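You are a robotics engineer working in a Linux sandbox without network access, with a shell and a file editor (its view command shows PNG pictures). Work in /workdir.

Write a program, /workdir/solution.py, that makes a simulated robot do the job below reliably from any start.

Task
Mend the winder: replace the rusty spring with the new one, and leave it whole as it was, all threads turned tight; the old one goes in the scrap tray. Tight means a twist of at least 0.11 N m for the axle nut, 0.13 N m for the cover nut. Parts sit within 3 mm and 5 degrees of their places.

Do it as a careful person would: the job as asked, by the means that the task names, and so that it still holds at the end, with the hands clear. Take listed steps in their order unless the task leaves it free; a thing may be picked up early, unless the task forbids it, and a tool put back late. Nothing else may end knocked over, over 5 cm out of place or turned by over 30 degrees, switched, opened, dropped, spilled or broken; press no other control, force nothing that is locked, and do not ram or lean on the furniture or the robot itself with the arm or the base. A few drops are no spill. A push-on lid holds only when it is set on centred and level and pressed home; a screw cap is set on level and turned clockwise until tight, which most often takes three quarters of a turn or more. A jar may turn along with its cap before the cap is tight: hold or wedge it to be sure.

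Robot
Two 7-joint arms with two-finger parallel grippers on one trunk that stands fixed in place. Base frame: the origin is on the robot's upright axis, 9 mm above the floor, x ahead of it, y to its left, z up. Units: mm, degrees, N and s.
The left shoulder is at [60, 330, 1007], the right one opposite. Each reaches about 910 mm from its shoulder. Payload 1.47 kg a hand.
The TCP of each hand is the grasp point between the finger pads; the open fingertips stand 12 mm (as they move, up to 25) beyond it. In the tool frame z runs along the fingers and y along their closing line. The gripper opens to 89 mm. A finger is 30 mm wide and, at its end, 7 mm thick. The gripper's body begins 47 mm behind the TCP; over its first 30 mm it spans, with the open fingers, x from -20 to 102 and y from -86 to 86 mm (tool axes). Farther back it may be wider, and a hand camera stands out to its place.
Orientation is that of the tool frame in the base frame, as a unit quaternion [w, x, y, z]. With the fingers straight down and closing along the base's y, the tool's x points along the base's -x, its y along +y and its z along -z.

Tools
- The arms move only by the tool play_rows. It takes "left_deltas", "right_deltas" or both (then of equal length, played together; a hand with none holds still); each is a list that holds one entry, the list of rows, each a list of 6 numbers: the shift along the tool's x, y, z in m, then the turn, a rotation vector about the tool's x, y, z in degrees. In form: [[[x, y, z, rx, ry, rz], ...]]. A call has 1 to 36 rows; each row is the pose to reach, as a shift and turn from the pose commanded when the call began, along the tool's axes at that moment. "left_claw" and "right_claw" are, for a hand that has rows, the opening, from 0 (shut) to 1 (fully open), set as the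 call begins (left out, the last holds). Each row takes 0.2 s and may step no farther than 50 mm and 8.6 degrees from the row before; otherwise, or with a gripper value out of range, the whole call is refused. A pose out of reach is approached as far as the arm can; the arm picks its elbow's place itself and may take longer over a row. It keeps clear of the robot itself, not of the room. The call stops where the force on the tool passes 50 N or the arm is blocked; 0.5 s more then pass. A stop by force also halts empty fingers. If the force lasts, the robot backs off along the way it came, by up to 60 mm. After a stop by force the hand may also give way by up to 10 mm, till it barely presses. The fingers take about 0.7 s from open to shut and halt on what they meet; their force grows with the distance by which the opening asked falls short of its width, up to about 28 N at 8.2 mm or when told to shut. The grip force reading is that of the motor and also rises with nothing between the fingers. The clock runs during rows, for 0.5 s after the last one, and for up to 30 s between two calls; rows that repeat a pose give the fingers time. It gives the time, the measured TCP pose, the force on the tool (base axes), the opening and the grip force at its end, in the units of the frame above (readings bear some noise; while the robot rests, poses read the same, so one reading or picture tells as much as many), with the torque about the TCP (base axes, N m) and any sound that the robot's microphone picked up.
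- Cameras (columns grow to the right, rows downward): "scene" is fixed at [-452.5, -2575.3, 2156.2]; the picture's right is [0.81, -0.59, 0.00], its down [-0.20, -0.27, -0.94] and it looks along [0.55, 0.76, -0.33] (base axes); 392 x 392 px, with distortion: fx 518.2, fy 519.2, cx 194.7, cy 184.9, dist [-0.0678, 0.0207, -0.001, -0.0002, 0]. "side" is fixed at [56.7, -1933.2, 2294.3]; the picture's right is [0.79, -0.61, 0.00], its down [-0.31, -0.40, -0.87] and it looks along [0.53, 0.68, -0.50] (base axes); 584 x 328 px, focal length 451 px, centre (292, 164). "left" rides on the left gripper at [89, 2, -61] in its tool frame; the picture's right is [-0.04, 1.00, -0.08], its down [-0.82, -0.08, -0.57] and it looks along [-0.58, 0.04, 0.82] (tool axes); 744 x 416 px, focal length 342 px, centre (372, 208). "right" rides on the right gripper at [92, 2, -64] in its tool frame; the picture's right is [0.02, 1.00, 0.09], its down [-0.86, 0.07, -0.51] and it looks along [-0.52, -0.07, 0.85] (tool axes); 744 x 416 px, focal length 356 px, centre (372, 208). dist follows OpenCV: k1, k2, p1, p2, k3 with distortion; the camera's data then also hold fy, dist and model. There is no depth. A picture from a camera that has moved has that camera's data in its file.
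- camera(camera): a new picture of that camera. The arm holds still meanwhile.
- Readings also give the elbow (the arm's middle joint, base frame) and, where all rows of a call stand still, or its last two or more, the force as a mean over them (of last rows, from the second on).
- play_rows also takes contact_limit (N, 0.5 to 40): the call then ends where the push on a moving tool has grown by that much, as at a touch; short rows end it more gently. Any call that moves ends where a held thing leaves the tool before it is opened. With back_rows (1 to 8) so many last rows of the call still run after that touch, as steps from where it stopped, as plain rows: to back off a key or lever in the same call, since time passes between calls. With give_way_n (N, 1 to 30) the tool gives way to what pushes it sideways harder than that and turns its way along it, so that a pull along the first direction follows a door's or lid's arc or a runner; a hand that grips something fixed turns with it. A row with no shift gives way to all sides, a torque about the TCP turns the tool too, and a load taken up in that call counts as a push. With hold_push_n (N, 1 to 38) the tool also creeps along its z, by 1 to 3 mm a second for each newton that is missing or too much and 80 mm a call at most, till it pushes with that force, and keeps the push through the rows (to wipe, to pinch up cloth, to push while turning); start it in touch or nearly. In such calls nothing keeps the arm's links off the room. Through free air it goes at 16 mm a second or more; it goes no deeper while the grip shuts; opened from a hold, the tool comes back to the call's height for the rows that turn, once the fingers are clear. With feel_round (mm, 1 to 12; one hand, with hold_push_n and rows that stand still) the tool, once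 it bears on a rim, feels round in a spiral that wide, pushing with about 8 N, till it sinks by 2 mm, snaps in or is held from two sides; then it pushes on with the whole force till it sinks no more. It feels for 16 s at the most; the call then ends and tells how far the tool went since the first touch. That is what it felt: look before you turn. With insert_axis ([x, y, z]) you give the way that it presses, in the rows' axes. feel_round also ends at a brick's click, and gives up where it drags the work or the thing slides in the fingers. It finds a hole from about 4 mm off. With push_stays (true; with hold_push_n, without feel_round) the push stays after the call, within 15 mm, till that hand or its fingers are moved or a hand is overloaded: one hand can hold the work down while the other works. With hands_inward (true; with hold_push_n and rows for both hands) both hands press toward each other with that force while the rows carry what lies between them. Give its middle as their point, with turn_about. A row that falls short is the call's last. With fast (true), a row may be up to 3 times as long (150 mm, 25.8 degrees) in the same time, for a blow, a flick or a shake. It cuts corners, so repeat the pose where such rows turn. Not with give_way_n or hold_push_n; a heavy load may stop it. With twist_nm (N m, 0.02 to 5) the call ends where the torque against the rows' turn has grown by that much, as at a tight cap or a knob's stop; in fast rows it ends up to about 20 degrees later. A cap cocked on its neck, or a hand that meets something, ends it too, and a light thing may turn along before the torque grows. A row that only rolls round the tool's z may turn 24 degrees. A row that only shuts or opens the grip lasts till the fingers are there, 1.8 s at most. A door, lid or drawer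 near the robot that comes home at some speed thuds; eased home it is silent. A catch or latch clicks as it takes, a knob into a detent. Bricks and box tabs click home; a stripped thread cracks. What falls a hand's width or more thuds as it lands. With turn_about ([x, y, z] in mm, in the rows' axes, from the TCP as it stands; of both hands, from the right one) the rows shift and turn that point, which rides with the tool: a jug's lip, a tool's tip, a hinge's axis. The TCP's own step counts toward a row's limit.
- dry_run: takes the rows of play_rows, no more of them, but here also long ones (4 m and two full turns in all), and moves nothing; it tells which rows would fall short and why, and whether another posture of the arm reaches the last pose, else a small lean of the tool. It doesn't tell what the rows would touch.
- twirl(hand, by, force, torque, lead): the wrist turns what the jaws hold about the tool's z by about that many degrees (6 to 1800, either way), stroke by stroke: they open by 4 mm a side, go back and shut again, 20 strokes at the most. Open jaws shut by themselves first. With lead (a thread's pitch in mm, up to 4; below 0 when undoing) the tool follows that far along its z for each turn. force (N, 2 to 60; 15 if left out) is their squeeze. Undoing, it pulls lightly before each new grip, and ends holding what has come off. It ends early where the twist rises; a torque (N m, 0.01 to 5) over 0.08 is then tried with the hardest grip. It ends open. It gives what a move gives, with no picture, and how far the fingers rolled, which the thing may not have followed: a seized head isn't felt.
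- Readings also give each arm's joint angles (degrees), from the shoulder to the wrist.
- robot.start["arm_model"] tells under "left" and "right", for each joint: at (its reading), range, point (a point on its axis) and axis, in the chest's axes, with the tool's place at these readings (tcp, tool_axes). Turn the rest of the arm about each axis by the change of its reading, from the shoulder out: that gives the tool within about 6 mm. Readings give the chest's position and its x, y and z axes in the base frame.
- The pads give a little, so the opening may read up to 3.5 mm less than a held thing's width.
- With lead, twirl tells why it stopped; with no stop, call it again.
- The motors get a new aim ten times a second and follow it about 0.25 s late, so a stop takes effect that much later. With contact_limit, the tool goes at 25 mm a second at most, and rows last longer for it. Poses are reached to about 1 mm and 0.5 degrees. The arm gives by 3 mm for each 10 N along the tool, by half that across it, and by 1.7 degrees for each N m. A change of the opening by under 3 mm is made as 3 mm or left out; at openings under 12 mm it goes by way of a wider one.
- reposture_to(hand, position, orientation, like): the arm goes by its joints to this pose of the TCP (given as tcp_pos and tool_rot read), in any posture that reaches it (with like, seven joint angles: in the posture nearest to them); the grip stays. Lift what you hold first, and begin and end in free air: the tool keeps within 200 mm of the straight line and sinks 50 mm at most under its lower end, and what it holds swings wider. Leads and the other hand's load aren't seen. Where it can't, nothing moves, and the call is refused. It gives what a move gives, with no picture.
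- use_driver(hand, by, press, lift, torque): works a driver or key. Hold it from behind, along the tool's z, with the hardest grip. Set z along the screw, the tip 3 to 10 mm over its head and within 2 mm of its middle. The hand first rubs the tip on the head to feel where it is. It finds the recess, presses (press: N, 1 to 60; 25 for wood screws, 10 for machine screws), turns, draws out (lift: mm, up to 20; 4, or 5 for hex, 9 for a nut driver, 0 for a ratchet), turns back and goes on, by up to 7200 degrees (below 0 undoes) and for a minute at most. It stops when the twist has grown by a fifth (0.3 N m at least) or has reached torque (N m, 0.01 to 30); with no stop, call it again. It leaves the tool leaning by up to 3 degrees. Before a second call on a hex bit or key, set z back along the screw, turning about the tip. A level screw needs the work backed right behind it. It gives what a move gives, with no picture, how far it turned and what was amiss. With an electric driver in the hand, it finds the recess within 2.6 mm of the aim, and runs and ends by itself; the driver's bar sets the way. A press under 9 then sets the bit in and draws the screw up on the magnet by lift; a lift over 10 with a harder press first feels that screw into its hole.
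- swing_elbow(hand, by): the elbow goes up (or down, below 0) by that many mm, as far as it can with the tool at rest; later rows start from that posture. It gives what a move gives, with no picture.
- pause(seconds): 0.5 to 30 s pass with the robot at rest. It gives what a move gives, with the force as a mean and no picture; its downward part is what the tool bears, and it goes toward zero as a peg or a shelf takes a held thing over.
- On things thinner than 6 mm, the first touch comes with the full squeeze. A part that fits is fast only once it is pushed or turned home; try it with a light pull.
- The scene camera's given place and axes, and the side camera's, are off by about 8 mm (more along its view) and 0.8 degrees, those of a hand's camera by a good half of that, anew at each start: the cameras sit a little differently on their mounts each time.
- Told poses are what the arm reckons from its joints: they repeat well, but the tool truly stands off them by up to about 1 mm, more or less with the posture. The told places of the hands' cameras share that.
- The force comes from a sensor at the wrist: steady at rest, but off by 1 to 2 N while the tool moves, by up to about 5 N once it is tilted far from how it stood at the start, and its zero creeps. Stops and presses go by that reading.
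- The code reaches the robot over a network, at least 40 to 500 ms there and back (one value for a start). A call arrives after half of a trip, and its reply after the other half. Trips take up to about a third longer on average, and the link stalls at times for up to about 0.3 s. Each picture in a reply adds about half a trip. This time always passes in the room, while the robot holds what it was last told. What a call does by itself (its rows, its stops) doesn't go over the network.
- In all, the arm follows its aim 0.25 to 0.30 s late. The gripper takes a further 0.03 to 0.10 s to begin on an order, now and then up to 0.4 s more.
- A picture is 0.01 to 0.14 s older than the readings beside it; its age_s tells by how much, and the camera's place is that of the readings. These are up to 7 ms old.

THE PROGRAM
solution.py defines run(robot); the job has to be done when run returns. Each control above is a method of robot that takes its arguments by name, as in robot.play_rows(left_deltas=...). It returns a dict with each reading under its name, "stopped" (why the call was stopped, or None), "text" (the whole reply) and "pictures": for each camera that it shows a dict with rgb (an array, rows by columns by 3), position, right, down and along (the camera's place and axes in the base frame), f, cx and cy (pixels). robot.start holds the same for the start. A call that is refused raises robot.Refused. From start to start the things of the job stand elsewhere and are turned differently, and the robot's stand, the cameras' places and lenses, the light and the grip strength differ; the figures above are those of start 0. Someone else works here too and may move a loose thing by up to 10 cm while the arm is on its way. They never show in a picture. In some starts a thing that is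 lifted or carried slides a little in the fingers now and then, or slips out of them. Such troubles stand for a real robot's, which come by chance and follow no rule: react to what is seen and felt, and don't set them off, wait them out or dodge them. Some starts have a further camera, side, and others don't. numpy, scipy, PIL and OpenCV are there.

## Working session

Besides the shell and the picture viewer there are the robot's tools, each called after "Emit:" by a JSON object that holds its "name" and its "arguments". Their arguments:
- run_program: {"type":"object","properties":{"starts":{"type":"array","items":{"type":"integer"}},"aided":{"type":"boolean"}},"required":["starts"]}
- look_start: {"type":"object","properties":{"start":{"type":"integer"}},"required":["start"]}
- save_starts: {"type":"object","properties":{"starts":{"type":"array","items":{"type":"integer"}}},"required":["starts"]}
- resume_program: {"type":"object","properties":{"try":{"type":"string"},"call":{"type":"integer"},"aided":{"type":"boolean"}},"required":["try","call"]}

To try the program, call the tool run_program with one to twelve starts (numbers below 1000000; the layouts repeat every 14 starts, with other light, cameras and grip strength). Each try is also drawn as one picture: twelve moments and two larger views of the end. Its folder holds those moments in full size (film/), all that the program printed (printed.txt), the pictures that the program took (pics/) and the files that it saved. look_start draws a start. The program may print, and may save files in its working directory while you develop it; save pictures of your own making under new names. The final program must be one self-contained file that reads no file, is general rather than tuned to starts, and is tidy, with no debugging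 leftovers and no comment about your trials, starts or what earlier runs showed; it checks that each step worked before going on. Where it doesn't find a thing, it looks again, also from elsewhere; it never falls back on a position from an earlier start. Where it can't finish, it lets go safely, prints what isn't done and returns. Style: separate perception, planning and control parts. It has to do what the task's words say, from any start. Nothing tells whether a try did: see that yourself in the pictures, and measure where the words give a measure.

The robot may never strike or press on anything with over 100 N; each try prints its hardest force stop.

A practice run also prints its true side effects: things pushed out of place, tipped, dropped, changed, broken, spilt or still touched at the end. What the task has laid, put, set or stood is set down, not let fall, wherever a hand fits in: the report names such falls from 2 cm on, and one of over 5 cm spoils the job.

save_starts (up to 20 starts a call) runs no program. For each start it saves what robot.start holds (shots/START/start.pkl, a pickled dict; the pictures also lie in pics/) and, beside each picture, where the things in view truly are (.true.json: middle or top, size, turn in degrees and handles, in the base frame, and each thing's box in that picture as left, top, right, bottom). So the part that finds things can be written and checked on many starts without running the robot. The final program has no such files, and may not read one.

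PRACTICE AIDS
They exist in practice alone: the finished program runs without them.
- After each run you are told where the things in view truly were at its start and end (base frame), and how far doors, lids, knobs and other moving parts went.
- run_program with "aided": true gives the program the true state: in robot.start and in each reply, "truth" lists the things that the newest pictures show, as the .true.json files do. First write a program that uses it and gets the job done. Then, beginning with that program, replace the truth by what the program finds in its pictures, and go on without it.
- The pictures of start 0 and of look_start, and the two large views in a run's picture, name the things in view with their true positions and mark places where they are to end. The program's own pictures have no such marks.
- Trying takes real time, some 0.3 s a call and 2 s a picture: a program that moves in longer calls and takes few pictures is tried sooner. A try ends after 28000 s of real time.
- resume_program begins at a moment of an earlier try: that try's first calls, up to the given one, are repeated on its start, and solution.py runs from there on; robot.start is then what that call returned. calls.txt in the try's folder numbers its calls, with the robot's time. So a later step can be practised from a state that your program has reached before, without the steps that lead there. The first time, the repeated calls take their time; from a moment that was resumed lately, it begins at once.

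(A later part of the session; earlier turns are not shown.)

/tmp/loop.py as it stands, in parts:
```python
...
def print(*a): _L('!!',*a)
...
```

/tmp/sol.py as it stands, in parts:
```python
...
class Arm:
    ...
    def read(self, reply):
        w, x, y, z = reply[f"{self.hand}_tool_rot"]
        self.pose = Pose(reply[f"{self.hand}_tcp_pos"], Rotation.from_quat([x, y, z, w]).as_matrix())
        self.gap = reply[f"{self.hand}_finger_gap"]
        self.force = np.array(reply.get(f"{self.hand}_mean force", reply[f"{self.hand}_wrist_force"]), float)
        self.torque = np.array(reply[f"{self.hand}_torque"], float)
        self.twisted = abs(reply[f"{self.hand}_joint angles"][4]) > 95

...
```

```bash
cd /workdir && sed -n 330,690p src/g_job.py
```

```text
        lift = max(10, (apart(held.p, seat.p) < 10) * (seat.p[2] + part.kind.entry + 3 - held.p[2]))
        for _ in range(3):
            stopped = arm.slide(start + UP * lift)
            caught = arm.force[2] < free_force[2] - (2.0 if part.kind.thread else 3.5)
            if caught or not stopped:
                break
        if caught or stopped:
            arm.slide(start, limit=8)
            part.pose, arm.part = held, None
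            raise Mishap(f"the {part.kind.name} is caught")

    @property
    def square_yaw(self):
        """The tool's yaw that closes the fingers along the winder's length."""
        return wrapped(self.winder.yaw + 90, 180)

    def obstacles(self, part):
        """Points on all that stands round a part."""
        return np.vstack([self.winder @ HOUSING_BULK, self.tray @ TRAY_RIM, *self.bumps]
                         + [other.pose @ other.kind.outline[:, :3] for other in self.parts if other is not part])

    def best_grip(self, arm, part, least_tilt=0):
        liked = self.square_yaw + (part.pose.yaw - self.winder.yaw if part is self.cover else 0)
        floor = self.level - BOARD_THICKNESS * (part.pose.p[2] < self.level - 5)
        return plan_grip(arm.reach, self.obstacles(part), floor, part.kind, part.pose, liked, least_tilt)

    def shove(self, part, plan):
        """Moves a part with the shut fingertips of the nearest arm that has a plan; tells whether one had."""
        for arm in sorted(self.arms, key=lambda one: apart(part.pose.p, one.reach.shoulder)):
            shove = plan(arm.reach, self.obstacles(part), part.kind, part.pose)
            if shove is not None:
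                self.go(arm, shove.start.at_height(max(self.clear_height(arm), shove.start.p[2] + 15)), 0)
                met = arm.slide(shove.start.p - UP * 5 * shove.on_top, gentle=9)
                self.avoid(arm)
                if not met:
                    arm.slide(shove.start.p + shove.way)
                elif shove.on_top and arm.pose.p[2] < shove.start.p[2] + 5:
                    arm.drag(shove.way)
                arm.slide(arm.aim.at_height(self.clear_height(arm)).p, limit=10)
                return True
        return False

    def pick_loose(self, part, arms, least_tilt=0):
        """Picks a loose part up with whichever of the arms takes it best; returns that arm."""
        if part.kind.drums and part.pose.lean > TOPPLED:
            if not self.shove(part, plan_righting) and self.is_beside_reel(part):
                self.dig_out(part)
            raise Mishap(f"the {part.kind.name} lay on its side")
        grips = {arm: self.best_grip(arm, part, least_tilt) for arm in arms}
        able = [arm for arm in arms if grips[arm] is not None]
        if not able:
            raise Failure(f"the {part.kind.name} is out of reach")
        arm = min(able, key=lambda one: grips[one].cost + 12 * (one is not self.main))
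        if grips[arm].room < 2 and part is not self.cover and self.shove(part, plan_freeing):
            raise Mishap(f"the fingers had no room round the {part.kind.name}")
        if grips[arm].room < 0 and part.kind.thread and self.is_beside_reel(part):
            self.dig_out(part)
            raise Mishap(f"the {part.kind.name} lay in the housing")
        self.pick(arm, part, grips[arm].yaw, grips[arm].tilt)
        return arm

    def fetch(self, arm, part, tilt):
        """Gets a loose part into a hand with this tilt, by way of a free spot if need be."""
        grip = self.best_grip(arm, part, tilt)
        if grip is None or grip.tilt != tilt or grip.cost > tilt + 40 or part.pose.lean > 1:
            self.park(self.pick_loose(part, self.arms))
            self.find(part)
        self.pick_loose(part, [arm], tilt)

    def carry_pose(self, arm, foot, yaw=None):
        return carrying(arm.aim, arm.aim @ arm.hold, foot, yaw)

    def lay_down(self, arm, foot, yaw):
        """Stands the held part on a point and lets go once it is borne."""
        goal = self.carry_pose(arm, foot, yaw)
        self.go(arm, goal.at_height(self.clear_height(arm, goal)))
        touched = arm.slide(goal.raised(-5).p, limit=2.5, gentle=9)
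        held = arm.pose @ arm.hold
        self.board.bare &= ~self.board.under(arm.part.kind.solid(held))
        if not touched or arm.pose.p[2] > goal.p[2] + 9:
            raise Mishap(f"the {arm.part.kind.name} found no footing")
        self.release(arm, Pose.level(held.p, held.yaw).at_height(foot[2]))

    def release(self, arm, pose):
        part, arm.part = arm.part, None
        part.pose = pose
        arm.grip(part.kind.width + 2 * FINGER_ROOM)
        arm.move(arm.aim.at_height(self.clear_height(arm)))

    def free_cells(self, part):
        """Maps of where the board is free for a part: as last seen, and as far as all else is known."""
        taken = self.board.under(self.winder @ HOUSING_BULK, self.tray @ TRAY,
                                 *[other.kind.solid(other.pose) for other in self.parts if other is not part])
        return self.board.bare & ~taken, self.board.wood & ~taken

    def park(self, arm):
        """Lays the held part on a free spot, from which the main arm can take it upright."""
        part = arm.part
        later = [other.kind for other in [*self.stack, self.old] if other is not part and self.is_seated(other)]
        toward = self.tray.p if part is self.old else arm.aim.p
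        possible = arm.reach.covers(part.kind, self.board.points, arm.aim.lean if arm.aim.lean > 8 else 0)
        handy = possible & self.main.reach.covers(part.kind, self.board.points, 0)
        for free, reachable in itertools.product(self.free_cells(part), (handy, possible)):
            foot = plan_spot(self.board, free, reachable, part.kind, later, (arm.aim @ arm.hold).yaw, toward)
            if foot is not None:
                self.lay_down(arm, foot, arm.reach.bearing(foot) if arm.aim.lean > 8 else arm.aim.yaw)
                return
        raise Mishap(f"there is no room for the {part.kind.name}")

    def tumble(self, nut):
        """Takes a nut that stands on its head and lays it on its side, from where it can be tipped upright."""
        arm = self.main
        self.fetch(arm, nut, 0)
        goal = plan_tumble(self.board, self.free_cells(nut)[1], arm.reach, self.obstacles(nut), nut.kind, arm.hold)
        if goal is None:
            raise Mishap(f"there is no room to turn the {nut.kind.name} over")
        self.go(arm, Pose(goal.p, tool_axes(goal.yaw, 0)).raised(95))
        arm.move(goal.raised(95))
        arm.slide(goal.raised(-4).p, gentle=8)
        nut.kind, nut.pose, arm.part = OVERTURNED[nut.kind], arm.pose @ arm.hold, None
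        arm.grip(nut.kind.width + 2 * FINGER_ROOM)
        self.untwist(arm)

    def dig_out(self, nut):
        """Gets a nut out of the housing by taking the reel off for the while."""
        steps = [(f"take off the {part.kind.name}", self.remove, (part,)) for part in (self.reel, nut)]
        if self.is_seated(self.new):
            steps.append(("fit the reel", self.install, (self.reel,)))
        for step in steps:
            self.attempt(*step)

    # ---- taking apart

    def remove(self, part):
        self.find(part)
        if not self.is_seated(part):
            if (part.pose.p[2] == self.level and apart(part.pose.p, self.tray.p) > 60
                    and apart(part.pose.p, self.winder @ (MIDDLE, 0, 0)) > 95):
                return
            arm = self.pick_loose(part, self.arms)
        elif part.kind.thread:
            arm = self.unscrew(part)
        else:
            arm = self.main
            self.pick(arm, part, self.square_yaw, self.seat_tilt(part))
        self.park(arm)

    def stroke(self, nut):
        stroke = plan_stroke(self.main.reach, nut.kind, self.seat(nut).p)
        if stroke is None:
            raise Failure(f"the {nut.kind.name} is out of reach")
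        return stroke

    def seat_tilt(self, part):
        """The tilt with which the main arm holds a part at its seat."""
        if part.kind.thread:
            return self.stroke(part).tilt
        tilt = self.main.reach.least_tilt(part.kind, self.seat(part).p, self.square_yaw)
        if tilt is None:
            raise Failure("the winder is out of reach")
        return tilt

    def unscrew(self, nut):
        """Turns a nut off its thread, stroke by stroke, and lifts it clear."""
        arm, kind, thread, stroke = self.main, nut.kind, nut.kind.thread, self.stroke(nut)
        self.straddle(arm, nut, stroke.middle, stroke.tilt)
        pivot, height = arm.aim.inverse() @ nut.pose.p, arm.aim.p[2]
        for count in range(1, math.ceil((thread.turns + 3) * 360 / stroke.angle)):
            axis = arm.aim @ pivot
            arm.swing(axis, stroke.low - arm.aim.yaw, height - arm.aim.p[2], gap=kind.width + 2 * FINGER_ROOM)
            if count * stroke.angle / 360 < thread.turns + 0.3:
                arm.swing(axis, stroke.angle, thread.lead(stroke.angle), gap=0)
            elif self.draw_off(arm, nut, axis, stroke):
                arm.swing(axis, stroke.middle - arm.aim.yaw, 8, pace=12)
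                return arm
            if not arm.holds(kind):
                break
        arm.swing(axis, stroke.middle - arm.aim.yaw, gap=kind.width + 2 * FINGER_ROOM)
        raise Mishap(f"the {kind.name} does not come off")

    def draw_off(self, arm, nut, axis, stroke):
        """Makes a stroke that ends with a light pull; tells whether the nut came away.

        A nut that jams at the start of its thread is turned in a little, which frees it for the next stroke.
        """
        thread, loose = nut.kind.thread, nut.kind.width + 2 * FINGER_ROOM
        height = arm.aim.p[2] + thread.length
        arm.swing(axis, stroke.angle - 50, thread.lead(stroke.angle - 50), gap=0, twist_nm=JAM_TORQUE)
        arm.grip(loose)
        arm.move(arm.aim.at_height(height))
        free_force = self.close_on(arm, nut)
        nut.pose = self.seat(nut).raised(thread.length)
        self.take(arm, nut)
        for angle, rise in ((20, 0.5), (10, 1.2), (10, 1.8), (10, 3)):
            jammed = arm.swing(axis, angle, rise, pace=8, twist_nm=JAM_TORQUE)
            if jammed or arm.force[2] < free_force[2] - 1.6:
                break
        else:
            return True
        arm.part = None
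        arm.move(arm.aim.at_height(height))
        if jammed:
            arm.swing(axis, stroke.middle - arm.aim.yaw, gap=loose)
            arm.grip(0)
            arm.swing(axis, -30)
        return False

    # ---- the old spring

    def scrap(self, spring):
        """Lays the rusty spring in the tray."""
        if self.is_in_tray(spring):
            return
        self.find(spring)
        arm = min(self.arms, key=lambda one: apart(self.tray.p, one.reach.shoulder))
        tilt = arm.reach.least_tilt(spring.kind, self.tray.p, self.tray_yaw(arm))
        if tilt is None:
            raise Failure("the scrap tray is out of reach")
        self.fetch(arm, spring, tilt)
        self.go(arm, self.carry_pose(arm, self.tray.p + UP * 36, self.tray_yaw(arm)))
        if not shows_tray(self.check_hold(arm), self.tray):
            raise Mishap("the tray is no longer where it was")
        self.lay_down(arm, self.tray @ (0, 0, TRAY_FLOOR), self.tray_yaw(arm))
        if not self.is_in_tray(spring):
            raise Mishap("the rusty spring is not to be seen in the tray")

    def is_in_tray(self, spring):
        view = self.find_tray().without_fingers()
        marks = round_marks(view, spring.kind, self.tray @ (0, 0, TRAY_FLOOR), 28)
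        return any(score > 0.45 for score, _ in marks)

    def tray_yaw(self, arm):
        bearing = arm.reach.bearing(self.tray.p)
        return bearing + wrapped(self.tray.yaw - bearing, 90)

    # ---- building up

    def install(self, part):
        self.find(part)
        if part.kind.on_head:
            self.tumble(part)
            raise Mishap(f"the {part.kind.name} stood on its head")
        if not self.is_seated(part):
            self.fetch(self.main, part, self.seat_tilt(part))
            self.put_on(part)
        elif part.kind.thread:
            stroke = self.stroke(part)
            self.straddle(self.main, part, stroke.middle, stroke.tilt)
            self.screw(part, 0)
        self.check_home(part)

    def check_home(self, part):
        seat = self.seat(part)
        aside = math.copysign(110, (self.winder @ (MIDDLE, 0, 0))[1] - seat.p[1])
        view = self.view_of(seat.p + (-20, aside, 0), 220, self.main) or self.view_of(self.winder.p, 260, self.main)
        self.check_winder(view)
        rise = measure_rise(view, part.kind, self.seat(part))
        if rise is None or rise > 2.5:
            raise Mishap(f"the {part.kind.name} is not home")

    def over_seat(self, arm, height):
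        """The tool's pose that holds its part so high over that part's seat."""
        part, seat = arm.part, self.seat(arm.part)
        if part is self.cover:
            return seat.raised(height) @ arm.hold.inverse()
        yaw = self.stroke(part).middle if part.kind.thread else self.square_yaw
        return self.carry_pose(arm, seat.p + UP * height, yaw)

    def put_on(self, part):
        """Lowers the held part over its pin: a nut to the start of its thread, others right home."""
        arm, kind = self.main, part.kind
        self.go(arm, self.over_seat(arm, max(kind.entry + 10, 57 - part.seat[2])))
        view = self.check_hold(arm)
        if part is not self.cover:
            self.check_winder(view)
        for height in (5, 3):
            arm.move(self.over_seat(arm, kind.entry + height))
        bottom, free_force = self.over_seat(arm, kind.thread.length if kind.thread else 0).p[2], arm.force
        for feel in (4, 4, 5) if kind.thread else (0, 3, 4, 5):
            if kind.thread or self.lower(arm, bottom) > 2.5:
                arm.press(feel)
            if arm.pose.p[2] < bottom + (1.5 if kind.thread else 2.5):
                break
        else:
            self.draw_up(arm, free_force)
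            raise Mishap(f"the {kind.name} does not go on")
        if kind.thread:
            part.pose, arm.part = self.seat(part), None
            self.screw(part, kind.thread.turns - 0.5)
        else:
            self.release(arm, self.seat(part))

    @staticmethod
    def lower(arm, bottom):
        """Goes down till the held part is borne; returns how far the tool then is above the height bottom."""
        arm.slide(arm.aim.at_height(bottom - 3).p, gentle=6)
        return arm.pose.p[2] - bottom

    def screw(self, nut, free_turns):
        """Turns a nut, which the fingers are round, down and tight; briskly for the first free_turns."""
        arm, kind, thread, stroke = self.main, nut.kind, nut.kind.thread, self.stroke(nut)
        axis, loose = self.seat(nut).p, kind.width + STROKE_ROOM
        arm.grip(loose + STROKE_ROOM)
        arm.move(grasp(kind, axis, stroke.middle, stroke.tilt))
        turned, tight, margins = 0.0, False, list(TORQUE_MARGINS)
        while not tight and margins and turned < (thread.turns + 3) * 360:
            brisk = turned + stroke.angle < free_turns * 360
            angle = stroke.angle if brisk else min(stroke.angle, 240)
            lead = thread.lead(angle)
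            start = grasp(kind, axis + UP * lead, stroke.high, stroke.tilt)
            arm.swing(axis, stroke.high - arm.aim.yaw, start.p[2] - arm.aim.p[2], gap=loose)
            free_twist = arm.twist(axis)
            stopped = arm.swing(axis, -angle, -lead, gap=0, pace=22 if brisk else 7, twist_nm=0.1)
            turned += stroke.high - arm.aim.yaw + 10 * stopped
            if not arm.holds(kind):
                break
            if stopped or arm.twist(axis) - free_twist > 0.1:
                twist = self.tighten(arm, nut, stroke, thread.tight + margins[0])
                tight = twist >= thread.tight + margins[0]
                margins = margins[1:] if twist > 0.08 else margins
        arm.grip(loose)
        arm.swing(axis, stroke.middle - arm.aim.yaw)
        if not tight:
            raise Mishap(f"the {kind.name} does not come tight")

    def tighten(self, arm, nut, stroke, torque):
        """Takes a fresh grip and turns on in small steps, up to a torque; returns the most that the nut bore.

        Pads that slip on the nut's corners take hold again on its flats.
        """
        axis, half = self.seat(nut).p, min(27.0, stroke.angle / 2)
        arm.grip(nut.kind.width + STROKE_ROOM)
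        arm.swing(axis, stroke.middle + half - arm.aim.yaw)
        arm.move(grasp(nut.kind, axis, stroke.middle + half, stroke.tilt))
        arm.grip(None)
        free_twist = arm.twist(axis)
        free_force = self.close_on(arm, nut)
        most, first_gap = 0.0, arm.gap
        for count in range(int(2 * half / 3)):
            arm.play([arm.aim.swung(-3, axis)] * 3)
            most = max(most, arm.twist(axis) - free_twist)
            turns_freely = count >= 4 and most < 0.05 and abs(arm.gap - first_gap) < 0.5
            if most >= torque or turns_freely:
                break
            arm.relieve(free_force, 3)
        return most


def run(robot):
    left_undone = Job(robot).mend()
    if left_undone:
        print("Not done: " + "; ".join(left_undone) + ".")
    else:
        print("The winder is mended and the rusty spring is in the scrap tray.")
```

```bash
cd /workdir && cat src/b_shapes.py
```

```text
# ======================================================================================
# Shapes of the things
# ======================================================================================
# An outline lists points on a thing's edges, one to a row: place (3), tangent (3),
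# outward direction (3), shade (1 where the thing is lighter than what lies beyond the
# edge, -1 darker, 0 either) and foot (1 where the edge shows only from its own side).


def outline_rows(points, tangents, outward, shade, foot):
    ones = np.ones((len(points), 1))
    return np.hstack([points, tangents * ones, outward * ones, shade * ones, foot * ones])


def line(a, b, outward, shade=0, spacing=4.0):
    a, b = np.array(a, float), np.array(b, float)
    length = np.linalg.norm(b - a)
    points = np.linspace(a, b, max(4, round(length / spacing)))
    return outline_rows(points, (b - a) / length, np.array(outward, float), shade, 0)


def ring(radius, z, shade=0, foot=0, centre=(0, 0)):
    angles = np.linspace(0, 2 * math.pi, round(14 + 2 * radius), endpoint=False)
    outward = np.stack([np.cos(angles), np.sin(angles), 0 * angles], axis=1)
    return outline_rows(outward * radius + [*centre, z], np.cross(UP, outward), outward, shade, foot)


def rectangle(a, b, z, shade=0, x=0.0, corner=3.0):
    return np.vstack([edge for s in (1, -1) for edge in (
        line((x + s * a, corner - b, z), (x + s * a, b - corner, z), (s, 0, 0), shade),
        line((x + corner - a, s * b, z), (x + a - corner, s * b, z), (0, s, 0), shade))])


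def drum(radius, foot, top, bore):
    return np.vstack([ring(radius, top), ring(radius, foot, foot=1), ring(bore, top, -1)])


def turned_outline(drums, eye):
    """The edges of a stack of drums, each as (radius, foot, top), that show from the point eye."""
    side = np.cross(UP, eye) / apart(eye, (0, 0))
    edges = np.vstack([ring(radius, z) for radius, *ends in drums for z in ends]
                      + [line(s * radius * side + UP * (foot + 1), s * radius * side + UP * (top - 1), s * side, 0, 1)
                         for radius, foot, top in drums for s in (1, -1)])
    rays = edges[:, None, :3] + np.arange(1.0, 20.0)[:, None] * eye / np.linalg.norm(eye)
    hidden = [(apart(rays, (0, 0)) < radius - 0.1) & (abs(2 * rays[..., 2] - foot - top) < top - foot - 0.2)
              for radius, foot, top in drums]
    return edges[~np.any(hidden, axis=(0, 2))]


def fingertip(gap):
    """How far the fingertips stand beyond the TCP at this opening."""
    return math.sqrt(55.0 ** 2 - (gap / 2 - 8.9) ** 2) - 29.55


def finger_boxes(gap, margin=0.0):
    """Boxes round the fingers and their knuckles in the tool frame, each as its three ranges."""
    tip, pad = fingertip(gap), gap / 2 - margin
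    sizes = [(16.2 + margin, pad + 8 + 2 * margin, tip - 45, tip + margin), (19, pad + 32, tip - 75, tip - 36)]
    return [((-x, x), sorted((s * pad, s * y)), (z0, z1)) for x, y, z0, z1 in sizes for s in (1, -1)]


def finger_outline(gap):
    """The edges of the fingers as the hand's camera sees them, in the tool frame."""
    tip, edges = fingertip(gap) - 0.6, []
    for s in (1, -1):
        pad, back = s * gap / 2, s * (gap / 2 + 6.72)
        edges += [
            line((-14.3, pad, tip - 34), (-14.3, pad, tip - 4), (-1, 0, 0), -1, 2),
            line((-12, pad, tip - 0.5), (12, pad, tip - 0.5), (0, 0, 1), -1, 2),
            line((16.2, pad + 2 * s, tip - 1.75), (16.2, back - 1.2 * s, tip - 1.75), (0, 0, 1), -1, 0.6),
            line((16.2, back, tip - 16), (16.2, back, tip - 4.5), (0, s, 0), -1, 1.5)]
    return np.vstack(edges)


@dataclass(frozen=True)
class Thread:
    pitch: float
    turns: float
    tight: float  # the least twist that counts as tight

    @property
    def length(self):
        return self.pitch * self.turns

    def lead(self, angle):
        return self.pitch * angle / 360


@dataclass(frozen=True, eq=False)
class Kind:
    """A kind of part. Its frame lies in its foot, on the axis by which it is gripped."""
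    name: str
    outline: np.ndarray
    height: float
    width: float  # where the fingers take it
    tips: float  # the height of the fingertips in that grip
    entry: float  # the height over its seat at which its pin goes in
    face: tuple  # inner radius, outer radius and height of the face that marks it
    tint: tuple  # the least and the most tint of that face
    thread: Thread = None
    drums: tuple = ()  # the collar and the knob of a nut, which may come to lie on its side
    on_head: bool = False

    @property
    def radius(self):
        return apart(self.outline, (0, 0)).max()

    def solid(self, pose, margin=1.5):
        """Points that span the part, with a margin."""
        rim = self.outline[:, :3] + margin * self.outline[:, 6:9]
        return pose @ np.vstack([rim + UP * margin, rim * [1, 1, 0] - UP * margin])

    def stood_on_head(self):
        (collar, _, neck), (knob, _, top), bore = *self.drums, self.face[0]
        outline = np.vstack([ring(bore, top, -1), ring(collar, top), ring(knob, top - neck), ring(knob, 0, foot=1)])
        return replace(self, outline=outline, face=(bore, knob, top - neck), drums=(), on_head=True)


# The winder's frame lies on the board under the axle, with x along the housing.
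MIDDLE = 22.0
STUDS = ((-40.0, -41.0), (84.0, 41.0))
ROLLERS = ((72.0, -31.0), (72.0, 1.0))
WINDER_HEIGHT = 59.0
HOUSING_RIM = np.vstack([rectangle(74.8, 53.8, 15.7, 1, MIDDLE, 5), rectangle(72.1, 51.1, 15.7, -1, MIDDLE, 5)])
POSTS = [((0, 0), 4, 50), *[(stud, 5, 47) for stud in STUDS], *[(roller, 7, 29) for roller in ROLLERS]]
CHOCKS = [*[((x, y), (10, 5.5)) for x in (-28, 72) for y in (-60.5, 60.5)],
          *[((x, 0), (5.5, 12)) for x in (-59.5, 103.5)]]
HOUSING_BULK = np.vstack(
    [HOUSING_RIM[:, :3] - UP * depth for depth in (0, 7)]
    + [rectangle(*size, 10, corner=0)[:, :3] + (*centre, 0) for centre, size in CHOCKS]
    + [ring(radius, z, centre=centre)[:, :3] for centre, radius, top in POSTS for z in np.linspace(10, top, 4)])
COVER_TOP = np.vstack([rectangle(75, 54, 23, 1, MIDDLE), ring(21, 41.5), ring(21, 23, foot=1)])

COVER = Kind("cover", np.vstack([COVER_TOP] + [ring(3.15, 23, -1, centre=stud) for stud in STUDS]),
             height=43, width=42, tips=26, entry=11, face=(21, 21, 41.5), tint=((-0.32, 0.11, -0.1), (0.0, 0.6, 1.0)))
COVER_NUT = Kind("cover nut", drum(9.65, 3.5, 12, 2.65), height=12, width=19.5, tips=2, entry=8,
                 face=(2.65, 9.65, 12), tint=((-0.6, 0.0, -3.0), (0.1, 0.9, -0.6)), thread=Thread(0.8, 5.4, 0.13),
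                 drums=((6.9, 0, 3.5), (9.65, 3.5, 12)))
AXLE_NUT = Kind("axle nut", drum(11.5, 3, 11, 3.05), height=11, width=23, tips=2, entry=8,
                face=(3.05, 11.5, 11), tint=((-0.4, 0.15, -1.2), (-0.04, 0.9, 1.0)), thread=Thread(1.0, 6.0, 0.11),
                drums=((8.2, 0, 3), (11.5, 3, 11)))
REEL = Kind("reel", np.vstack([drum(15.2, 15, 26, 4.3), ring(44, 15), ring(46, 0, foot=1)]),
            height=26, width=30, tips=17, entry=34,
            face=(15.2, 44, 15), tint=((-0.3, 0.08, -1.3), (0.0, 0.5, 0.1)))
NEW_SPRING = Kind("new spring", drum(25.6, 0, 11.8, 4.25), height=12, width=51, tips=2, entry=46,
                  face=(4.25, 25.6, 11.8), tint=((-0.4, 0.2, -0.9), (-0.1, 0.9, 0.5)))
RUSTY_SPRING = Kind("rusty spring", NEW_SPRING.outline, height=12, width=51, tips=2, entry=46,
                    face=NEW_SPRING.face, tint=((-0.06, -0.5, -1.8), (0.55, 0.35, -0.3)))

OVERTURNED = {nut: nut.stood_on_head() for nut in (COVER_NUT, AXLE_NUT)}
OVERTURNED.update({overturned: nut for nut, overturned in OVERTURNED.items()})
TOPPLED = 42.0  # the lean beyond which a nut lies on its side

TRAY = np.vstack([ring(9, z, centre=(x, y))[:, :3] for x in (-38.5, 38.5) for y in (-38.5, 38.5) for z in (0, 23)])
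TRAY_RIM = np.vstack([rectangle(46, 46, z) for z in (8, 16, 24)])[:, :3]
TRAY_REDNESS = 0.4
TRAY_FLOOR = 4.0
BOARD_THICKNESS = 15.0
```

```bash
cd /workdir && ls runs | tail -15 && cat dev/lg.py && cat dev/build.sh && for r in runs/028_*; do echo == $r; grep -n 'close_on<pick' $r/log.txt | grep -i 'stop' | cut -c1-400; done
```

```text
027_start4
027_start7
027_start9
028_start200
028_start201
028_start202
028_start203
028_start204
028_start205
028_start206
028_start207
028_start208
028_start209
028_start210
028_start211
# usage: lg.py run_start from to [width]
import sys,re
r=sys.argv[1].replace('_','_start'); a,b=int(sys.argv[2]),int(sys.argv[3]); w=int(sys.argv[4]) if len(sys.argv)>4 else 170; n=0
for l in open(f'/workdir/runs/{r}/log.txt'):
    m=re.match(r'(\d+) ',l)
    if m: n=int(m.group(1))
    if a<=n<=b:
        l=re.sub(r' J \[[^\]]*\]','',l.rstrip()); l=re.sub(r' +',' ',l).replace('[ ','[').replace(' ]',']').replace("('housing', ",'(h ').replace(': the force on the tool changed by as much as','force')
        print(l[:w])
cd /workdir
if [ "$1" = final ]; then cat src/*.py > solution.py; else cat src/*.py dev/harness.py $1 > solution.py; fi
python -c "import ast;ast.parse(open('solution.py').read())"; wc -l solution.py
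== runs/028_start200
== runs/028_start201
== runs/028_start202
== runs/028_start203
209:182 t392 L grip<close_on<pick [705.2  87.5 799.3] y6.9 l0.1 g29.5 F [-0.6  0.5  1.5] Tz0.02 J [21, 56, 0, 61, 0, 64, 28] STOP  2 : the force on the tool passed its limit at 50 N (the readings are  
== runs/028_start204
189:162 t368 L grip<close_on<pick [736.3 158.1 800.2] y-4.2 l0.1 g30.0 F [-0.6  0.7  1.1] Tz0.01 J [14, 59, 2, 55, -2, 66, 11] STOP  2 : the force on the tool passed its limit at 50 N (the readings are  
== runs/028_start205
== runs/028_start206
== runs/028_start207
== runs/028_start208
== runs/028_start209
== runs/028_start210
== runs/028_start211
```

```bash
cd /workdir && python dev/lg.py 028_203 176 188 330; echo; python dev/lg.py 028_204 156 168 330; echo; python dev/lg.py 028_205 156 200 200 | grep -B4 -A4 'close_on<pick' | head -30; cat dev/harness.py
```

```text
176 PIC v016 view_of<find<remove (h [708.0, 66.0, 767.0], -83.0, 0)
 = spot8 z758 reel [705.5 87.5 758.6] y0.0 l0.0 true [706. 88. 758.] y-85 tilt 0 ERR [-0.5 -0.5 0.6]
177 t385 L move<go<straddle [705.7 87.9 829.1] y7.0 l0.2 g39.1 F [-0.4 -0.1 0.1] Tz0.01
178 PIC v017 straddle<pick<remove (h [708.0, 66.0, 767.0], -83.0, 0)
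 = winder winder housing [705.6 87.7 742.] y-83.2 l0.0 true [705.3 87.8 742.] y-83 tilt 0 ERR [0.3 -0.1 0.]
179 t387 L move<straddle<pick [705.6 87.8 821.5] y6.9 l0.2 g39.1 F [-0.4 0.1 0.2] Tz0.01
180 t389 L slide<straddle<pick [705.7 87.4 799.9] y6.9 l0.2 g39.1 F [-0.1 0.3 0.2] Tz0.01
181 t390 L grip<close_on<pick [705.8 87.4 800.3] y6.9 l0.2 g39.1 F [-0. 0.2 0.3] Tz0.02
182 t392 L grip<close_on<pick [705.2 87.5 799.3] y6.9 l0.1 g29.5 F [-0.6 0.5 1.5] Tz0.02 STOP 2 : the force on the tool passed its limit at 50 N (the readings are
183 t394 L slide<draw_up<pick [705.6 87.6 837.5] y6.9 l0.3 g29.5 F [0.3 0. -0.6] Tz0.01
 spot reel [579.4 78.2 741.8]
184 t396 L move<go<lay_down [579.1 78.5 840.5] y6.9 l0.2 g29.5 F [-0.4 0. -1.4] Tz0.01
185 t400 L slide<lay_down<park [579.1 78.2 783.5] y6.9 l0.2 g29.5 F [0.6 -0.2 0.1] Tz0.01 STOP 16 force was asked; the comma
186 t402 L grip<release<lay_down [579. 78.2 783.5] y6.9 l0.2 g39.1 F [0.5 0.1 0.1] Tz0.02
187 t404 L move<release<lay_down [579.3 78.4 829.] y6.9 l0.2 g39.1 F [-0.1 0.2 0.] Tz0.00
## 6 take off the rusty spring call 187 t 403.7 cpu 2
188 t406 L move<go<view_of [684.2 110.1 887.1] y-20.4 l19.7 g88.8 F [-0.7 -0.3 0.2] Tz0.02

156 PIC v016 view_of<find<remove (h [736.0, 135.0, 767.0], -93.0, 0)
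 = spot8 z758 reel [736.9 157.9 758.] y0.0 l0.0 true [737. 157. 758.] y-93 tilt 0 ERR [-0.1 0.9 -0.]
157 t362 L move<go<straddle [736.6 158.6 828.] y-4.1 l0.2 g39.3 F [-0.6 0.7 -0.8] Tz0.01
158 PIC v017 straddle<pick<remove (h [736.0, 135.0, 767.0], -93.0, 0)
 = winder winder housing [737.2 157.9 741.9] y-93.4 l0.0 true [737.2 157. 742.] y-93 tilt 0 ERR [0. 0.9 -0.1]
159 t363 L move<straddle<pick [737.1 157.6 821.3] y-4.1 l0.1 g39.3 F [-0.3 0.3 -0.1] Tz0.00
160 t365 L slide<straddle<pick [737. 158. 800.4] y-4.2 l0.1 g39.3 F [0. 0.4 -0.1] Tz0.02
161 t367 L grip<close_on<pick [736.8 157.9 800.4] y-4.2 l0.1 g39.3 F [-0. 0.5 -0.] Tz0.01
162 t368 L grip<close_on<pick [736.3 158.1 800.2] y-4.2 l0.1 g30.0 F [-0.6 0.7 1.1] Tz0.01 STOP 2 : the force on the tool passed its limit at 50 N (the readings are
163 t371 L slide<draw_up<pick [736.3 158.2 837.8] y-4.2 l0.1 g30.0 F [-0.2 0.6 -1.1] Tz0.01
 spot reel [611.2 169.5 742.1]
164 t373 L move<go<lay_down [609.8 169.2 841.3] y-4.2 l0.1 g30.0 F [-0.6 0.7 -0.8] Tz0.00
165 t378 L slide<lay_down<park [610.6 169.6 783.6] y-4.2 l0.2 g30.0 F [-0.3 0.2 -0.1] Tz0.00 STOP 18 force was asked; the comma
166 t379 L grip<release<lay_down [610.6 169.6 783.6] y-4.2 l0.2 g39.3 F [-0.4 0.4 0.] Tz0.02
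167 t381 L move<release<lay_down [610.6 169.9 829.1] y-4.2 l0.3 g39.3 F [-0.5 0.5 -0.1] Tz0.01
## 6 take off the rusty spring call 167 t 381.1 cpu 2
168 t383 L move<go<view_of [705.3 150.1 879.5] y-14.1 l19.8 g88.8 F [-0.2 0.9 0.3] Tz-0.03

164 PIC v017 straddle<pick<remove (h [746.0, 123.0, 771.0], -83.0, 0)
 = winder winder housing [743.8 144.7 746.] y-83.2 l0.0 true [743.3 144.8 746.] y-83 tilt 0 ERR [0.5 -0.2 0.]
165 t343 L move<straddle<pick [739.8 144.4 827.6] y6.4 l14.8 g39.2 F [0. -0.4 0.2] Tz0.04
166 t345 L slide<straddle<pick [740.5 144.1 807.3] y6.4 l15.0 g39.2 F [0. -0.6 0.1] Tz0.05
167 t346 L grip<close_on<pick [740.5 144.1 807.5] y6.4 l15.0 g39.2 F [0.1 -0.5 0.1] Tz0.05
168 t348 L grip<close_on<pick [740.6 144.1 807.6] y6.4 l15.0 g30.1 F [0.2 -0.4 0.2] Tz0.05
169 t350 L slide<draw_up<pick [740.4 144.2 845.2] y6.5 l15.0 g30.1 F [0. -0.4 -1.1] Tz0.04
 spot reel [614. 162.9 746.1]
170 t352 L move<go<lay_down [611. 164.2 848.6] y-16.8 l15.2 g30.1 F [0.2 -0.4 -0.8] Tz0.03
171 t356 L slide<lay_down<park [611.9 163.3 791.7] y-16.8 l15.2 g30.1 F [0. -0.5 0.1] Tz0.02 STOP 17 force was asked; the comma
--
177 PIC v019 straddle<pick<remove (h [746.0, 123.0, 771.0], -83.0, 0)
 = winder winder housing [743.2 144.6 745.7] y-83.1 l0.0 true [743.3 144.8 746.] y-83 tilt 0 ERR [-0.1 -0.2 -0.3]
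178 t364 L move<straddle<pick [742.5 144.5 808.6] y6.8 l0.2 g59.8 F [-0.1 -0.5 0.1] Tz0.01
179 t367 L slide<straddle<pick [743.2 144.8 774.4] y6.8 l0.1 g59.8 F [-0.1 -0.2 0.1] Tz0.01
180 t368 L grip<close_on<pick [743.3 144.8 774.6] y6.8 l0.1 g59.8 F [-0.1 -0.2 0.2] Tz0.01
181 t369 L grip<close_on<pick [743.3 144.8 774.7] y6.8 l0.1 g52.1 F [0. -0.3 0.3] Tz0.01
182 t372 L slide<draw_up<pick [743.6 145.1 823.5] y6.8 l0.1 g52.1 F [0.1 -0.4 -1.] Tz0.00
 spot rusty spring [659. -29.1 746.1]
183 t374 L move<go<lay_down [659.2 -29.3 827.5] y6.8 l0.1 g52.1 F [0. -0.4 -1.2] Tz0.00
184 t378 L slide<lay_down<park [659.5 -28.9 770.5] y6.8 l0.1 g52.1 F [0.1 -0.4 0.1] Tz0.01 STOP 18 force was asked; the comma
--
 = spot10 z746 rusty spring [659.1 -29.2 746.2] y0.0 l0.0 true [659. -29. 746.] y-84 tilt 0 ERR [0.1 -0.2 0.2]
 = measure rusty spring [659. -29.2 746.1] y0.0 l0.0 true [659. -29. 746.] y-84 tilt 0 ERR [-0. -0.2 0.1]
196 t401 R move<straddle<pick [658.9 -28.6 809.3] y6.7 l0.3 g59.8 F [-0.2 0. 0.1] Tz-0.01
197 t403 R slide<straddle<pick [659.1 -29.5 770.4] y6.7 l0.3 g59.8 F [0.1 0.1 0.] Tz0.00
198 t405 R grip<close_on<pick [659.3 -29.4 770.9] y6.7 l0.3 g59.8 F [-0. 0. 0.1] Tz-0.01
199 t406 R grip<close_on<pick [659.1 -29. 770.9] y6.9 l0.3 g52.1 F [-0.2 -0.1 0.2] Tz0.00
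200 t407 R slide<draw_up<pick [659.4 -29.2 781.4] y6.9 l0.2 g52.1 F [-0.1 -0.1 -1.1] Tz-0.01


# ---------------- dev harness (not part of the final program) ----------------
import pickle as _pk, sys as _sys, traceback as _tb, time as _time
_log=open('log.txt','w'); _S=dict(n=0,pic=0,t=0,truth=None,job=None)
np.set_printoptions(precision=1,suppress=True,linewidth=220)
_print=print
def _L(*a): _print(*a,file=_log,flush=True)
def print(*a):
    _L('!!',*a)
    if not a[0].startswith('While'): _print('[t%.0f c%d]'%(_S['t'],_S['n']),a[0][:70])
def _who():
    f=_sys._getframe(2); names=[]
    while f:
        if f.f_code.co_name not in ('run','mend','attempt','play','<genexpr>','<listcomp>','_run','w','travel','_look','call','_play','_att'): names.append(f.f_code.co_name)
        if f.f_code.co_name=='run': break
        f=f.f_back
    return '<'.join(names[:3])
class _Robot:
    def __init__(s,r): s.r=r; s.start=r.start; s.Refused=r.Refused
    def __getattr__(s,name):
        def call(**k):
            _S['n']+=1
            if _S['t']>_S.get('tmax',1800) or _S['pic']>_S.get('pmax',170): raise SystemError('too long')
            try: r=getattr(s.r,name)(**k)
            except Exception as e: _L(_S['n'],name,'EXC',e); raise
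            if name=='camera': _S['truth']=r.get('truth'); _S['picture']=r['pictures'][k['camera']]; return r
            h=k.get('hand') or ('left' if 'left_deltas' in k else 'right'); _S['t']=r['t']
            w,x,y,z=r[h+'_tool_rot']; P=Pose(r[h+'_tcp_pos'],Rotation.from_quat([x,y,z,w]).as_matrix())
            ex=' | '.join(l for l in r['text'].split('\n') if l and not l.startswith(('right_','chest','left_','t:','stopped in','left joints','right joints','head pan','stops so far')))
            _L(_S['n'],'t%.0f'%r['t'],h[0].upper(),_who(),P.p,'y%.1f l%.1f'%(P.yaw,P.lean),'g%.1f'%r[h+'_finger_gap'],'F',np.array(r.get(h+'_mean force',r[h+'_wrist_force'])),'Tz%.2f'%r[h+'_torque'][2],
               'J',[round(v) for v in r[h+'_joint angles']],('STOP '+r['stopped'].replace('stopped in row','').replace('(left hand)','').replace('(right hand)','')[:70]) if r['stopped'] else '',ex[:230])
            return r
        return call
_NAMES={'reel':'strap reel','cover':'winder cover'}
def _true(name,near):
    best=None
    for t in _S['truth'] or []:
        if t['name']==_NAMES.get(name,name):
            T=Pose.level([*t['centre'][:2],t['centre'][2]-t['size'][2]/2 ],t['yaw'])
            if name in('cover','winder housing'): T=T@Pose((-22,0,0))
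            if best is None or apart(T.p,near)<apart(best[0].p,near): best=(T,t['tilt'])
    return best
def _err(tag,name,pose,near=None):
    t=_true(name,pose.p if pose is not None else near if near is not None else (0,0))
    _L('   =',tag,name,None if pose is None else '%s y%.1f l%.1f'%(pose.p,pose.yaw,pose.lean),'' if t is None else ('true %s y%.0f tilt %s'%(t[0].p,t[0].yaw,t[1])+('' if pose is None else ' ERR %s'%(pose.p-t[0].p))))
_look0=Arm.look
def _look(s):
    v=_look0(s); _S['pic']+=1; p=dict(_S['picture']); p['jpg']=cv2.imencode('.jpg',p.pop('rgb'),[cv2.IMWRITE_JPEG_QUALITY,97,cv2.IMWRITE_JPEG_SAMPLING_FACTOR,cv2.IMWRITE_JPEG_SAMPLING_FACTOR_444])[1]
    j=_S['job']; who=_who()
    _pk.dump(dict(pic=p,tool=(v.tool.p,v.tool.R),gap=v.gap,mount=s.mount,truth=_S['truth'],who=who,step=_S.get('step'),hand=s.hand,call=_S['n'],part=s.part and s.part.kind.name,hold=s.hold and (s.hold.p,s.hold.R),winder=j.winder and (j.winder.p,j.winder.R)),open('v%03d.pkl'%_S['pic'],'wb'))
    hs=[t for t in _S['truth'] or [] if t['name']=='winder housing']
    _L(_S['n'],'PIC v%03d'%_S['pic'],who,*[('housing',t['centre'],t['yaw'],t['tilt']) for t in hs]); return v
Arm.look=_look
def _wrap(name,rep):
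    f=globals()[name]
    def w(*a,**k):
        r=f(*a,**k); rep(r,*a); return r
    globals()[name]=w
_wrap('spot',lambda r,v,k,near,span,*a:_err('spot%d z%.0f'%(span,near[2]),k.name,r,near))
_wrap('search',lambda r,v,k,near,*a:_err('search'+'^'*k.on_head,k.name,r,near.p))
_wrap('plan_grip',lambda r,reach,*a:_L('   grip',reach.shoulder[1]>0 and 'L' or 'R',r and '%.0f y%.0f t%.0f room%.1f'%(r.cost,r.yaw,r.tilt,r.room)) if a[1] else 0)
for _n in ('plan_righting','plan_freeing'): _wrap(_n,lambda r,*a,_n=_n:_L('   shove',_n,r and (r.start.p,'y%.0f l%.0f'%(r.start.yaw,r.start.lean),r.way)))
_wrap('measure',lambda r,v,k,g,*a:_err('measure',k.name,r,g.p))
_wrap('measure_held',lambda r,v,k,e:(_err('held',k.name,r,e.p),_err('  expected',k.name,e)))
_wrap('measure_winder',lambda r,*a:_err('winder','winder housing',r))
_wrap('spot_tray',lambda r,*a:_err('tray','scrap tray',r))
_wrap('mount_from_fingers',lambda r,*a:_L('   mount',None if r is None else r.round(2).tolist()))
_wrap('mount_from_cover',lambda r,*a:(_L('   mount',r[0].round(2).tolist(),'support %.2f'%r[1].support),_err('calib','cover',r[1].pose)))
_wrap('measure_rise',lambda r,v,k,seat:_err('rise %s'%(r and round(r,1)),k.name,seat.raised(r or 0)))
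_wrap('plan_spot',lambda r,*a:_L('   spot',a[3].name,r))
_RESUME=None
_d=lambda P:None if P is None else (P.p.tolist(),P.R.tolist())
_u=lambda d:None if d is None else Pose(d[0],np.array(d[1]))
def _state(j):
    if j.winder is None: return None
    return dict(k=_S['k'],n=_S['n'],main=j.main.hand,winder=_d(j.winder),level=j.level,tray=_d(j.tray),parts=[_d(p.pose) for p in j.stack+[j.old,j.new]],
        centre=j.board.centre.tolist(),bare=np.packbits(j.board.bare).tobytes(),arms=[dict(shoulder=a.reach.shoulder.tolist(),aim=_d(a.aim),lens=_d(a.lens),mount=a.mount.tolist(),gap=a.gap) for a in j.arms])
def _restore(j,d):
    _S['n']=d['n']; j.main=[a for a in j.arms if a.hand==d['main']][0]; j.winder=_u(d['winder']); j.level=d['level']; j.tray=_u(d['tray'])
    for p,q in zip(j.stack+[j.old,j.new],d['parts']): p.pose=_u(q)
    b=j.board=BoardMap.__new__(BoardMap); b.centre=np.array(d['centre']); st=np.arange(-round(b.SPAN/b.CELL),round(b.SPAN/b.CELL)+1)*b.CELL; x,y=np.meshgrid(st,st); b.points=np.stack([x,y,0*x],-1)+b.centre
    b.bare=np.unpackbits(np.frombuffer(d['bare'],np.uint8))[:x.size].reshape(x.shape)>0; b.wood=b.bare.copy()
_init0=Arm.__init__
def _init(a,robot,hand):
    if not _RESUME: return _init0(a,robot,hand)
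    d=_RESUME['arms'][hand=='right']; a.robot,a.hand=robot,hand; a.reach=Reach(np.array(d['shoulder'])); a.aim=a.pose=_u(d['aim']); a.lens=_u(d['lens']); a.mount=np.array(d['mount']); a.gap=d['gap']; a.part=a.hold=None; a.twisted=False; a.force=a.torque=np.zeros(3)
Arm.__init__=_init
_att0=Job.attempt
def _att(s,name,*a):
    _S['k']=_S.get('k',-1)+1
    if _RESUME:
        if _S['k']<_RESUME['k']: return
        if _S['k']>=_RESUME['k']+_RESUME['count']: return
        if _S['k']==_RESUME['k']: _restore(s,_RESUME)
    _pk.dump(_state(s),open('state%02d.pkl'%_S['k'],'wb'))
    _S['job']=s; _S['step']=name; _L('##',_S['k'],name,'call',_S['n'],'t',_S['t'],'cpu %.0f'%_time.process_time()); return _att0(s,name,*a)
Job.attempt=_att
_run=run
def run(robot):
    try: _run(_Robot(robot))
    except Exception: _L(_tb.format_exc()); _print(_tb.format_exc()[-150:])
```

```bash
cd /workdir && ls runs/028_start203 | grep -v pkl | head -20; cat runs/028_start203/printed.txt; sed -n 178,186p runs/028_start203/calls.txt | cut -c1-500; cat dev/rs.py; cat dev/ed.py
```

```text
calls.txt
film
film.png
log.txt
pics
printed.txt
solution.py
[t1246 c636] The winder is mended and the rusty spring is in the scrap tray.
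178 385.5 s camera
179 386.9 s play_rows
180 388.9 s play_rows
181 390.3 s play_rows
182 391.7 s play_rows
183 394.1 s play_rows
184 396.4 s play_rows
185 400.5 s play_rows
186 402.1 s play_rows
# usage: rs.py run_start k [count] -> builds solution.py that resumes at step k
import sys,pickle,os,zlib,base64
r=sys.argv[1].replace('_','_start'); d=pickle.load(open(f'/workdir/runs/{r}/state{int(sys.argv[2]):02d}.pkl','rb')); d['count']=int(sys.argv[3]) if len(sys.argv)>3 else 99
extra=open(sys.argv[4]).read() if len(sys.argv)>4 else ''
open('/tmp/rs.py','w').write('import zlib,base64\n_RESUME=_pk.loads(zlib.decompress(base64.b64decode(%r)))\n'%base64.b64encode(zlib.compress(pickle.dumps(d)))+extra)
os.system('sh /workdir/dev/build.sh /tmp/rs.py'); print('try',r,'call',d['n'])
def ed(f,*pairs):
    f='/workdir/'+f; s=open(f).read()
    for a,b in zip(pairs[::2],pairs[1::2]):
        assert s.count(a)==1,(f,s.count(a),a[:70]); s=s.replace(a,b)
    open(f,'w').write(s)
def edf(f,name,new):
    """replace a whole def (method or function)"""
    import re
    f='/workdir/'+f; s=open(f).read(); m=re.search(r'^( *)def %s\('%name,s,re.M); assert m,name
    ind=len(m.group(1)); rest=s[m.end():]; e=re.search(r'\n\n+(?= {0,%d}\S)|\n*\Z'%ind,rest)
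    new=new.strip('\n')
    s=s[:m.start()]+new+rest[e.start():] if new else s[:m.start()]+rest[e.end():]
    open(f,'w').write(s)
```

```bash
cd /workdir && cat > solution.py <<'EOF'
import numpy as np
def run(robot):
    rng=np.random.default_rng(0)
    cur=np.zeros(3)
    def go(p,gap=None,n=3):
        nonlocal cur
        d=(np.array(p)-cur)/1000
        k={} if gap is None else dict(left_claw=gap/89)
        r=robot.play_rows(left_deltas=[[[*d,0,0,0]]*n],**k)
        cur=np.array(p,float)
        return r
    def show(tag,r):
        print(tag,np.round(r['left_tcp_pos'],1),r['left_finger_gap'],r['left_wrist_force'],(r['stopped'] or '')[:200])
    show('same',go((0,0,0),15))
    for mode in ('plain','up','two','plain','up','two'):
        n=0
        for y in (0,0.5,-0.5,1,-1):
            go(cur,39.3)
            p=(0,y,-1.5*(mode=='up'))
            go(p)
            if mode=='two': go(p,33)
            r=go(p,15)
            n+=bool(r['stopped'])
            if r['stopped']: show(f'{mode} {y}',r)
        print(mode,n)
    raise SystemExit
EOF
```

```text
(no output)
```

Emit:
{"name": "resume_program", "arguments": {"try": "028_start203", "call": 181}}

```text
start 203: the program ran to its end; ended at 549 s after 101 calls; force stops 1, the hardest at 50 N; side effects: winder reel is still touched; picture: runs/029_start203/film.png
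truly, at the start (base frame, mm): new spring middle [725.0, -86.0, 748.0], turned 164.0 degrees; winder cover middle [708.0, 66.0, 779.0], turned -83.0 degrees; cover nut middle [660.0, 122.0, 788.0], turned -34.0 degrees; cover nut middle [756.0, 9.0, 787.0], turned -83.0 degrees; winder scrap top [752.0, -179.0, 746.0], turned 12.0 degrees; winder work board middle [669.0, 61.0, 739.0], turned -83.0 degrees; winder housing middle [708.0, 66.0, 767.0], turned -83.0 degrees
truly, at the end (base frame, mm): new spring middle [725.0, -86.0, 748.0], turned 164.0 degrees; strap reel middle [705.0, 89.0, 771.0], turned -106.0 degrees; winder cover middle [682.0, 239.0, 763.0], turned -83.0 degrees; cover nut middle [574.0, 172.0, 748.0], turned 113.0 degrees; cover nut middle [605.0, -110.0, 748.0], turned -43.0 degrees; winder scrap top [752.0, -179.0, 746.0], turned 12.0 degrees; winder housing middle [708.0, 67.0, 767.0], turned -83.0 degrees; winder work board middle [669.0, 61.0, 739.0], turned -83.0 degrees; scrap tray middle [752.0, -179.0, 754.0], turned 12.0 degrees; shutter winder leaflet middle [1015.0, 3.0, 859.0], turned -77.0 degrees
same [705.1  87.7 799.3] 29.5 [-0.5, 0.2, -0.1] stopped in row 2 (left hand): the force on the tool passed its limit at 50 N (the readings are from after the stop); the commanded pose is now the measured one
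plain 0
up 0
two 0
plain 0
up 0
two 0
```

```bash
cd /workdir && cat > solution.py <<'EOF'
import numpy as np
def run(robot):
    cur=np.zeros(3)
    def go(p,gap=None,n=3):
        nonlocal cur
        d=(np.array(p)-cur)/1000
        k={} if gap is None else dict(left_claw=gap/89)
        r=robot.play_rows(left_deltas=[[[*d,0,0,0]]*n],**k)
        cur=np.array(p,float)
        return r
    def show(tag,r):
        print(tag,np.round(r['left_tcp_pos'],1),r['left_finger_gap'],r['left_wrist_force'],(r['stopped'] or '')[:200])
    show('two a',go((0,0,0),33))
    show('two b',go((0,0,0),15))
    raise ValueError
EOF
```

```text
(no output)
```

Emit:
{"name": "resume_program", "arguments": {"try": "028_start203", "call": 181}}

```text
start 203: the program crashed; ended at 394 s after 2 calls; force stops 0; side effects: winder reel is still touched; picture: runs/030_start203/film.png
truly, at the start (base frame, mm): new spring middle [725.0, -86.0, 748.0], turned 164.0 degrees; winder cover middle [708.0, 66.0, 779.0], turned -83.0 degrees; cover nut middle [660.0, 122.0, 788.0], turned -34.0 degrees; cover nut middle [756.0, 9.0, 787.0], turned -83.0 degrees; winder scrap top [752.0, -179.0, 746.0], turned 12.0 degrees; winder work board middle [669.0, 61.0, 739.0], turned -83.0 degrees; winder housing middle [708.0, 66.0, 767.0], turned -83.0 degrees
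truly, at the end (base frame, mm): new spring middle [725.0, -86.0, 748.0], turned 164.0 degrees; strap reel middle [706.0, 88.0, 771.0], turned -85.0 degrees; guide roller middle [684.0, 13.0, 758.0], turned -91.0 degrees; guide roller middle [716.0, 17.0, 758.0], turned -91.0 degrees; winder cover middle [681.0, 239.0, 763.0], turned -83.0 degrees; axle nut middle [581.0, 219.0, 747.0], turned 21.0 degrees; cover nut middle [604.0, -111.0, 748.0], turned -43.0 degrees; winder scrap top [752.0, -179.0, 746.0], turned 12.0 degrees; winder housing middle [708.0, 66.0, 767.0], turned -83.0 degrees; winder work board middle [669.0, 61.0, 739.0], turned -83.0 degrees; scrap tray middle [752.0, -179.0, 754.0], turned 12.0 degrees; shutter winder leaflet middle [1015.0, 3.0, 859.0], turned -77.0 degrees
two a [705.7  87.7 800.5] 33.1 [-0.1, 0.1, 0.3] 
two b [705.7  87.7 800.5] 30.0 [0.0, 0.1, 0.2] 
Traceback (most recent call last):
  File "solution.py", line 15, in run
    raise ValueError
ValueError
```

```bash
cd /workdir && python - <<'EOF'
s=open('solution.py').read()
s=s.replace("""    show('two a',go((0,0,0),33))
    show('two b',go((0,0,0),15))
""","""    show('up a',go((0,0,-1.5)))
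    show('up b',go((0,0,-1.5),15))
""")
open('solution.py','w').write(s)
EOF
```

```text
(no output)
```

Emit:
{"name": "resume_program", "arguments": {"try": "028_start203", "call": 181}}

```text
start 203: the program crashed; ended at 394 s after 2 calls; force stops 0; side effects: winder reel is still touched; picture: runs/031_start203/film.png
truly, at the start (base frame, mm): new spring middle [725.0, -86.0, 748.0], turned 164.0 degrees; winder cover middle [708.0, 66.0, 779.0], turned -83.0 degrees; cover nut middle [660.0, 122.0, 788.0], turned -34.0 degrees; cover nut middle [756.0, 9.0, 787.0], turned -83.0 degrees; winder scrap top [752.0, -179.0, 746.0], turned 12.0 degrees; winder work board middle [669.0, 61.0, 739.0], turned -83.0 degrees; winder housing middle [708.0, 66.0, 767.0], turned -83.0 degrees
truly, at the end (base frame, mm): new spring middle [725.0, -86.0, 748.0], turned 164.0 degrees; strap reel middle [705.0, 88.0, 774.0], turned -91.0 degrees; guide roller middle [684.0, 13.0, 758.0], turned -89.0 degrees; guide roller middle [716.0, 16.0, 758.0], turned -88.0 degrees; winder cover middle [681.0, 239.0, 763.0], turned -83.0 degrees; axle nut middle [581.0, 219.0, 747.0], turned 21.0 degrees; cover nut middle [604.0, -111.0, 748.0], turned -43.0 degrees; winder scrap top [752.0, -179.0, 746.0], turned 12.0 degrees; winder housing middle [708.0, 66.0, 767.0], turned -83.0 degrees; winder work board middle [669.0, 61.0, 739.0], turned -83.0 degrees; scrap tray middle [752.0, -179.0, 754.0], turned 12.0 degrees; shutter winder leaflet middle [1015.0, 3.0, 859.0], turned -77.0 degrees
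up a [705.6  87.7 801.4] 39.1 [-0.1, 0.2, 0.2] 
up b [705.7  87.9 802.2] 29.5 [0.2, 0.2, 0.2] 
Traceback (most recent call last):
  File "solution.py", line 15, in run
    raise ValueError
ValueError
```

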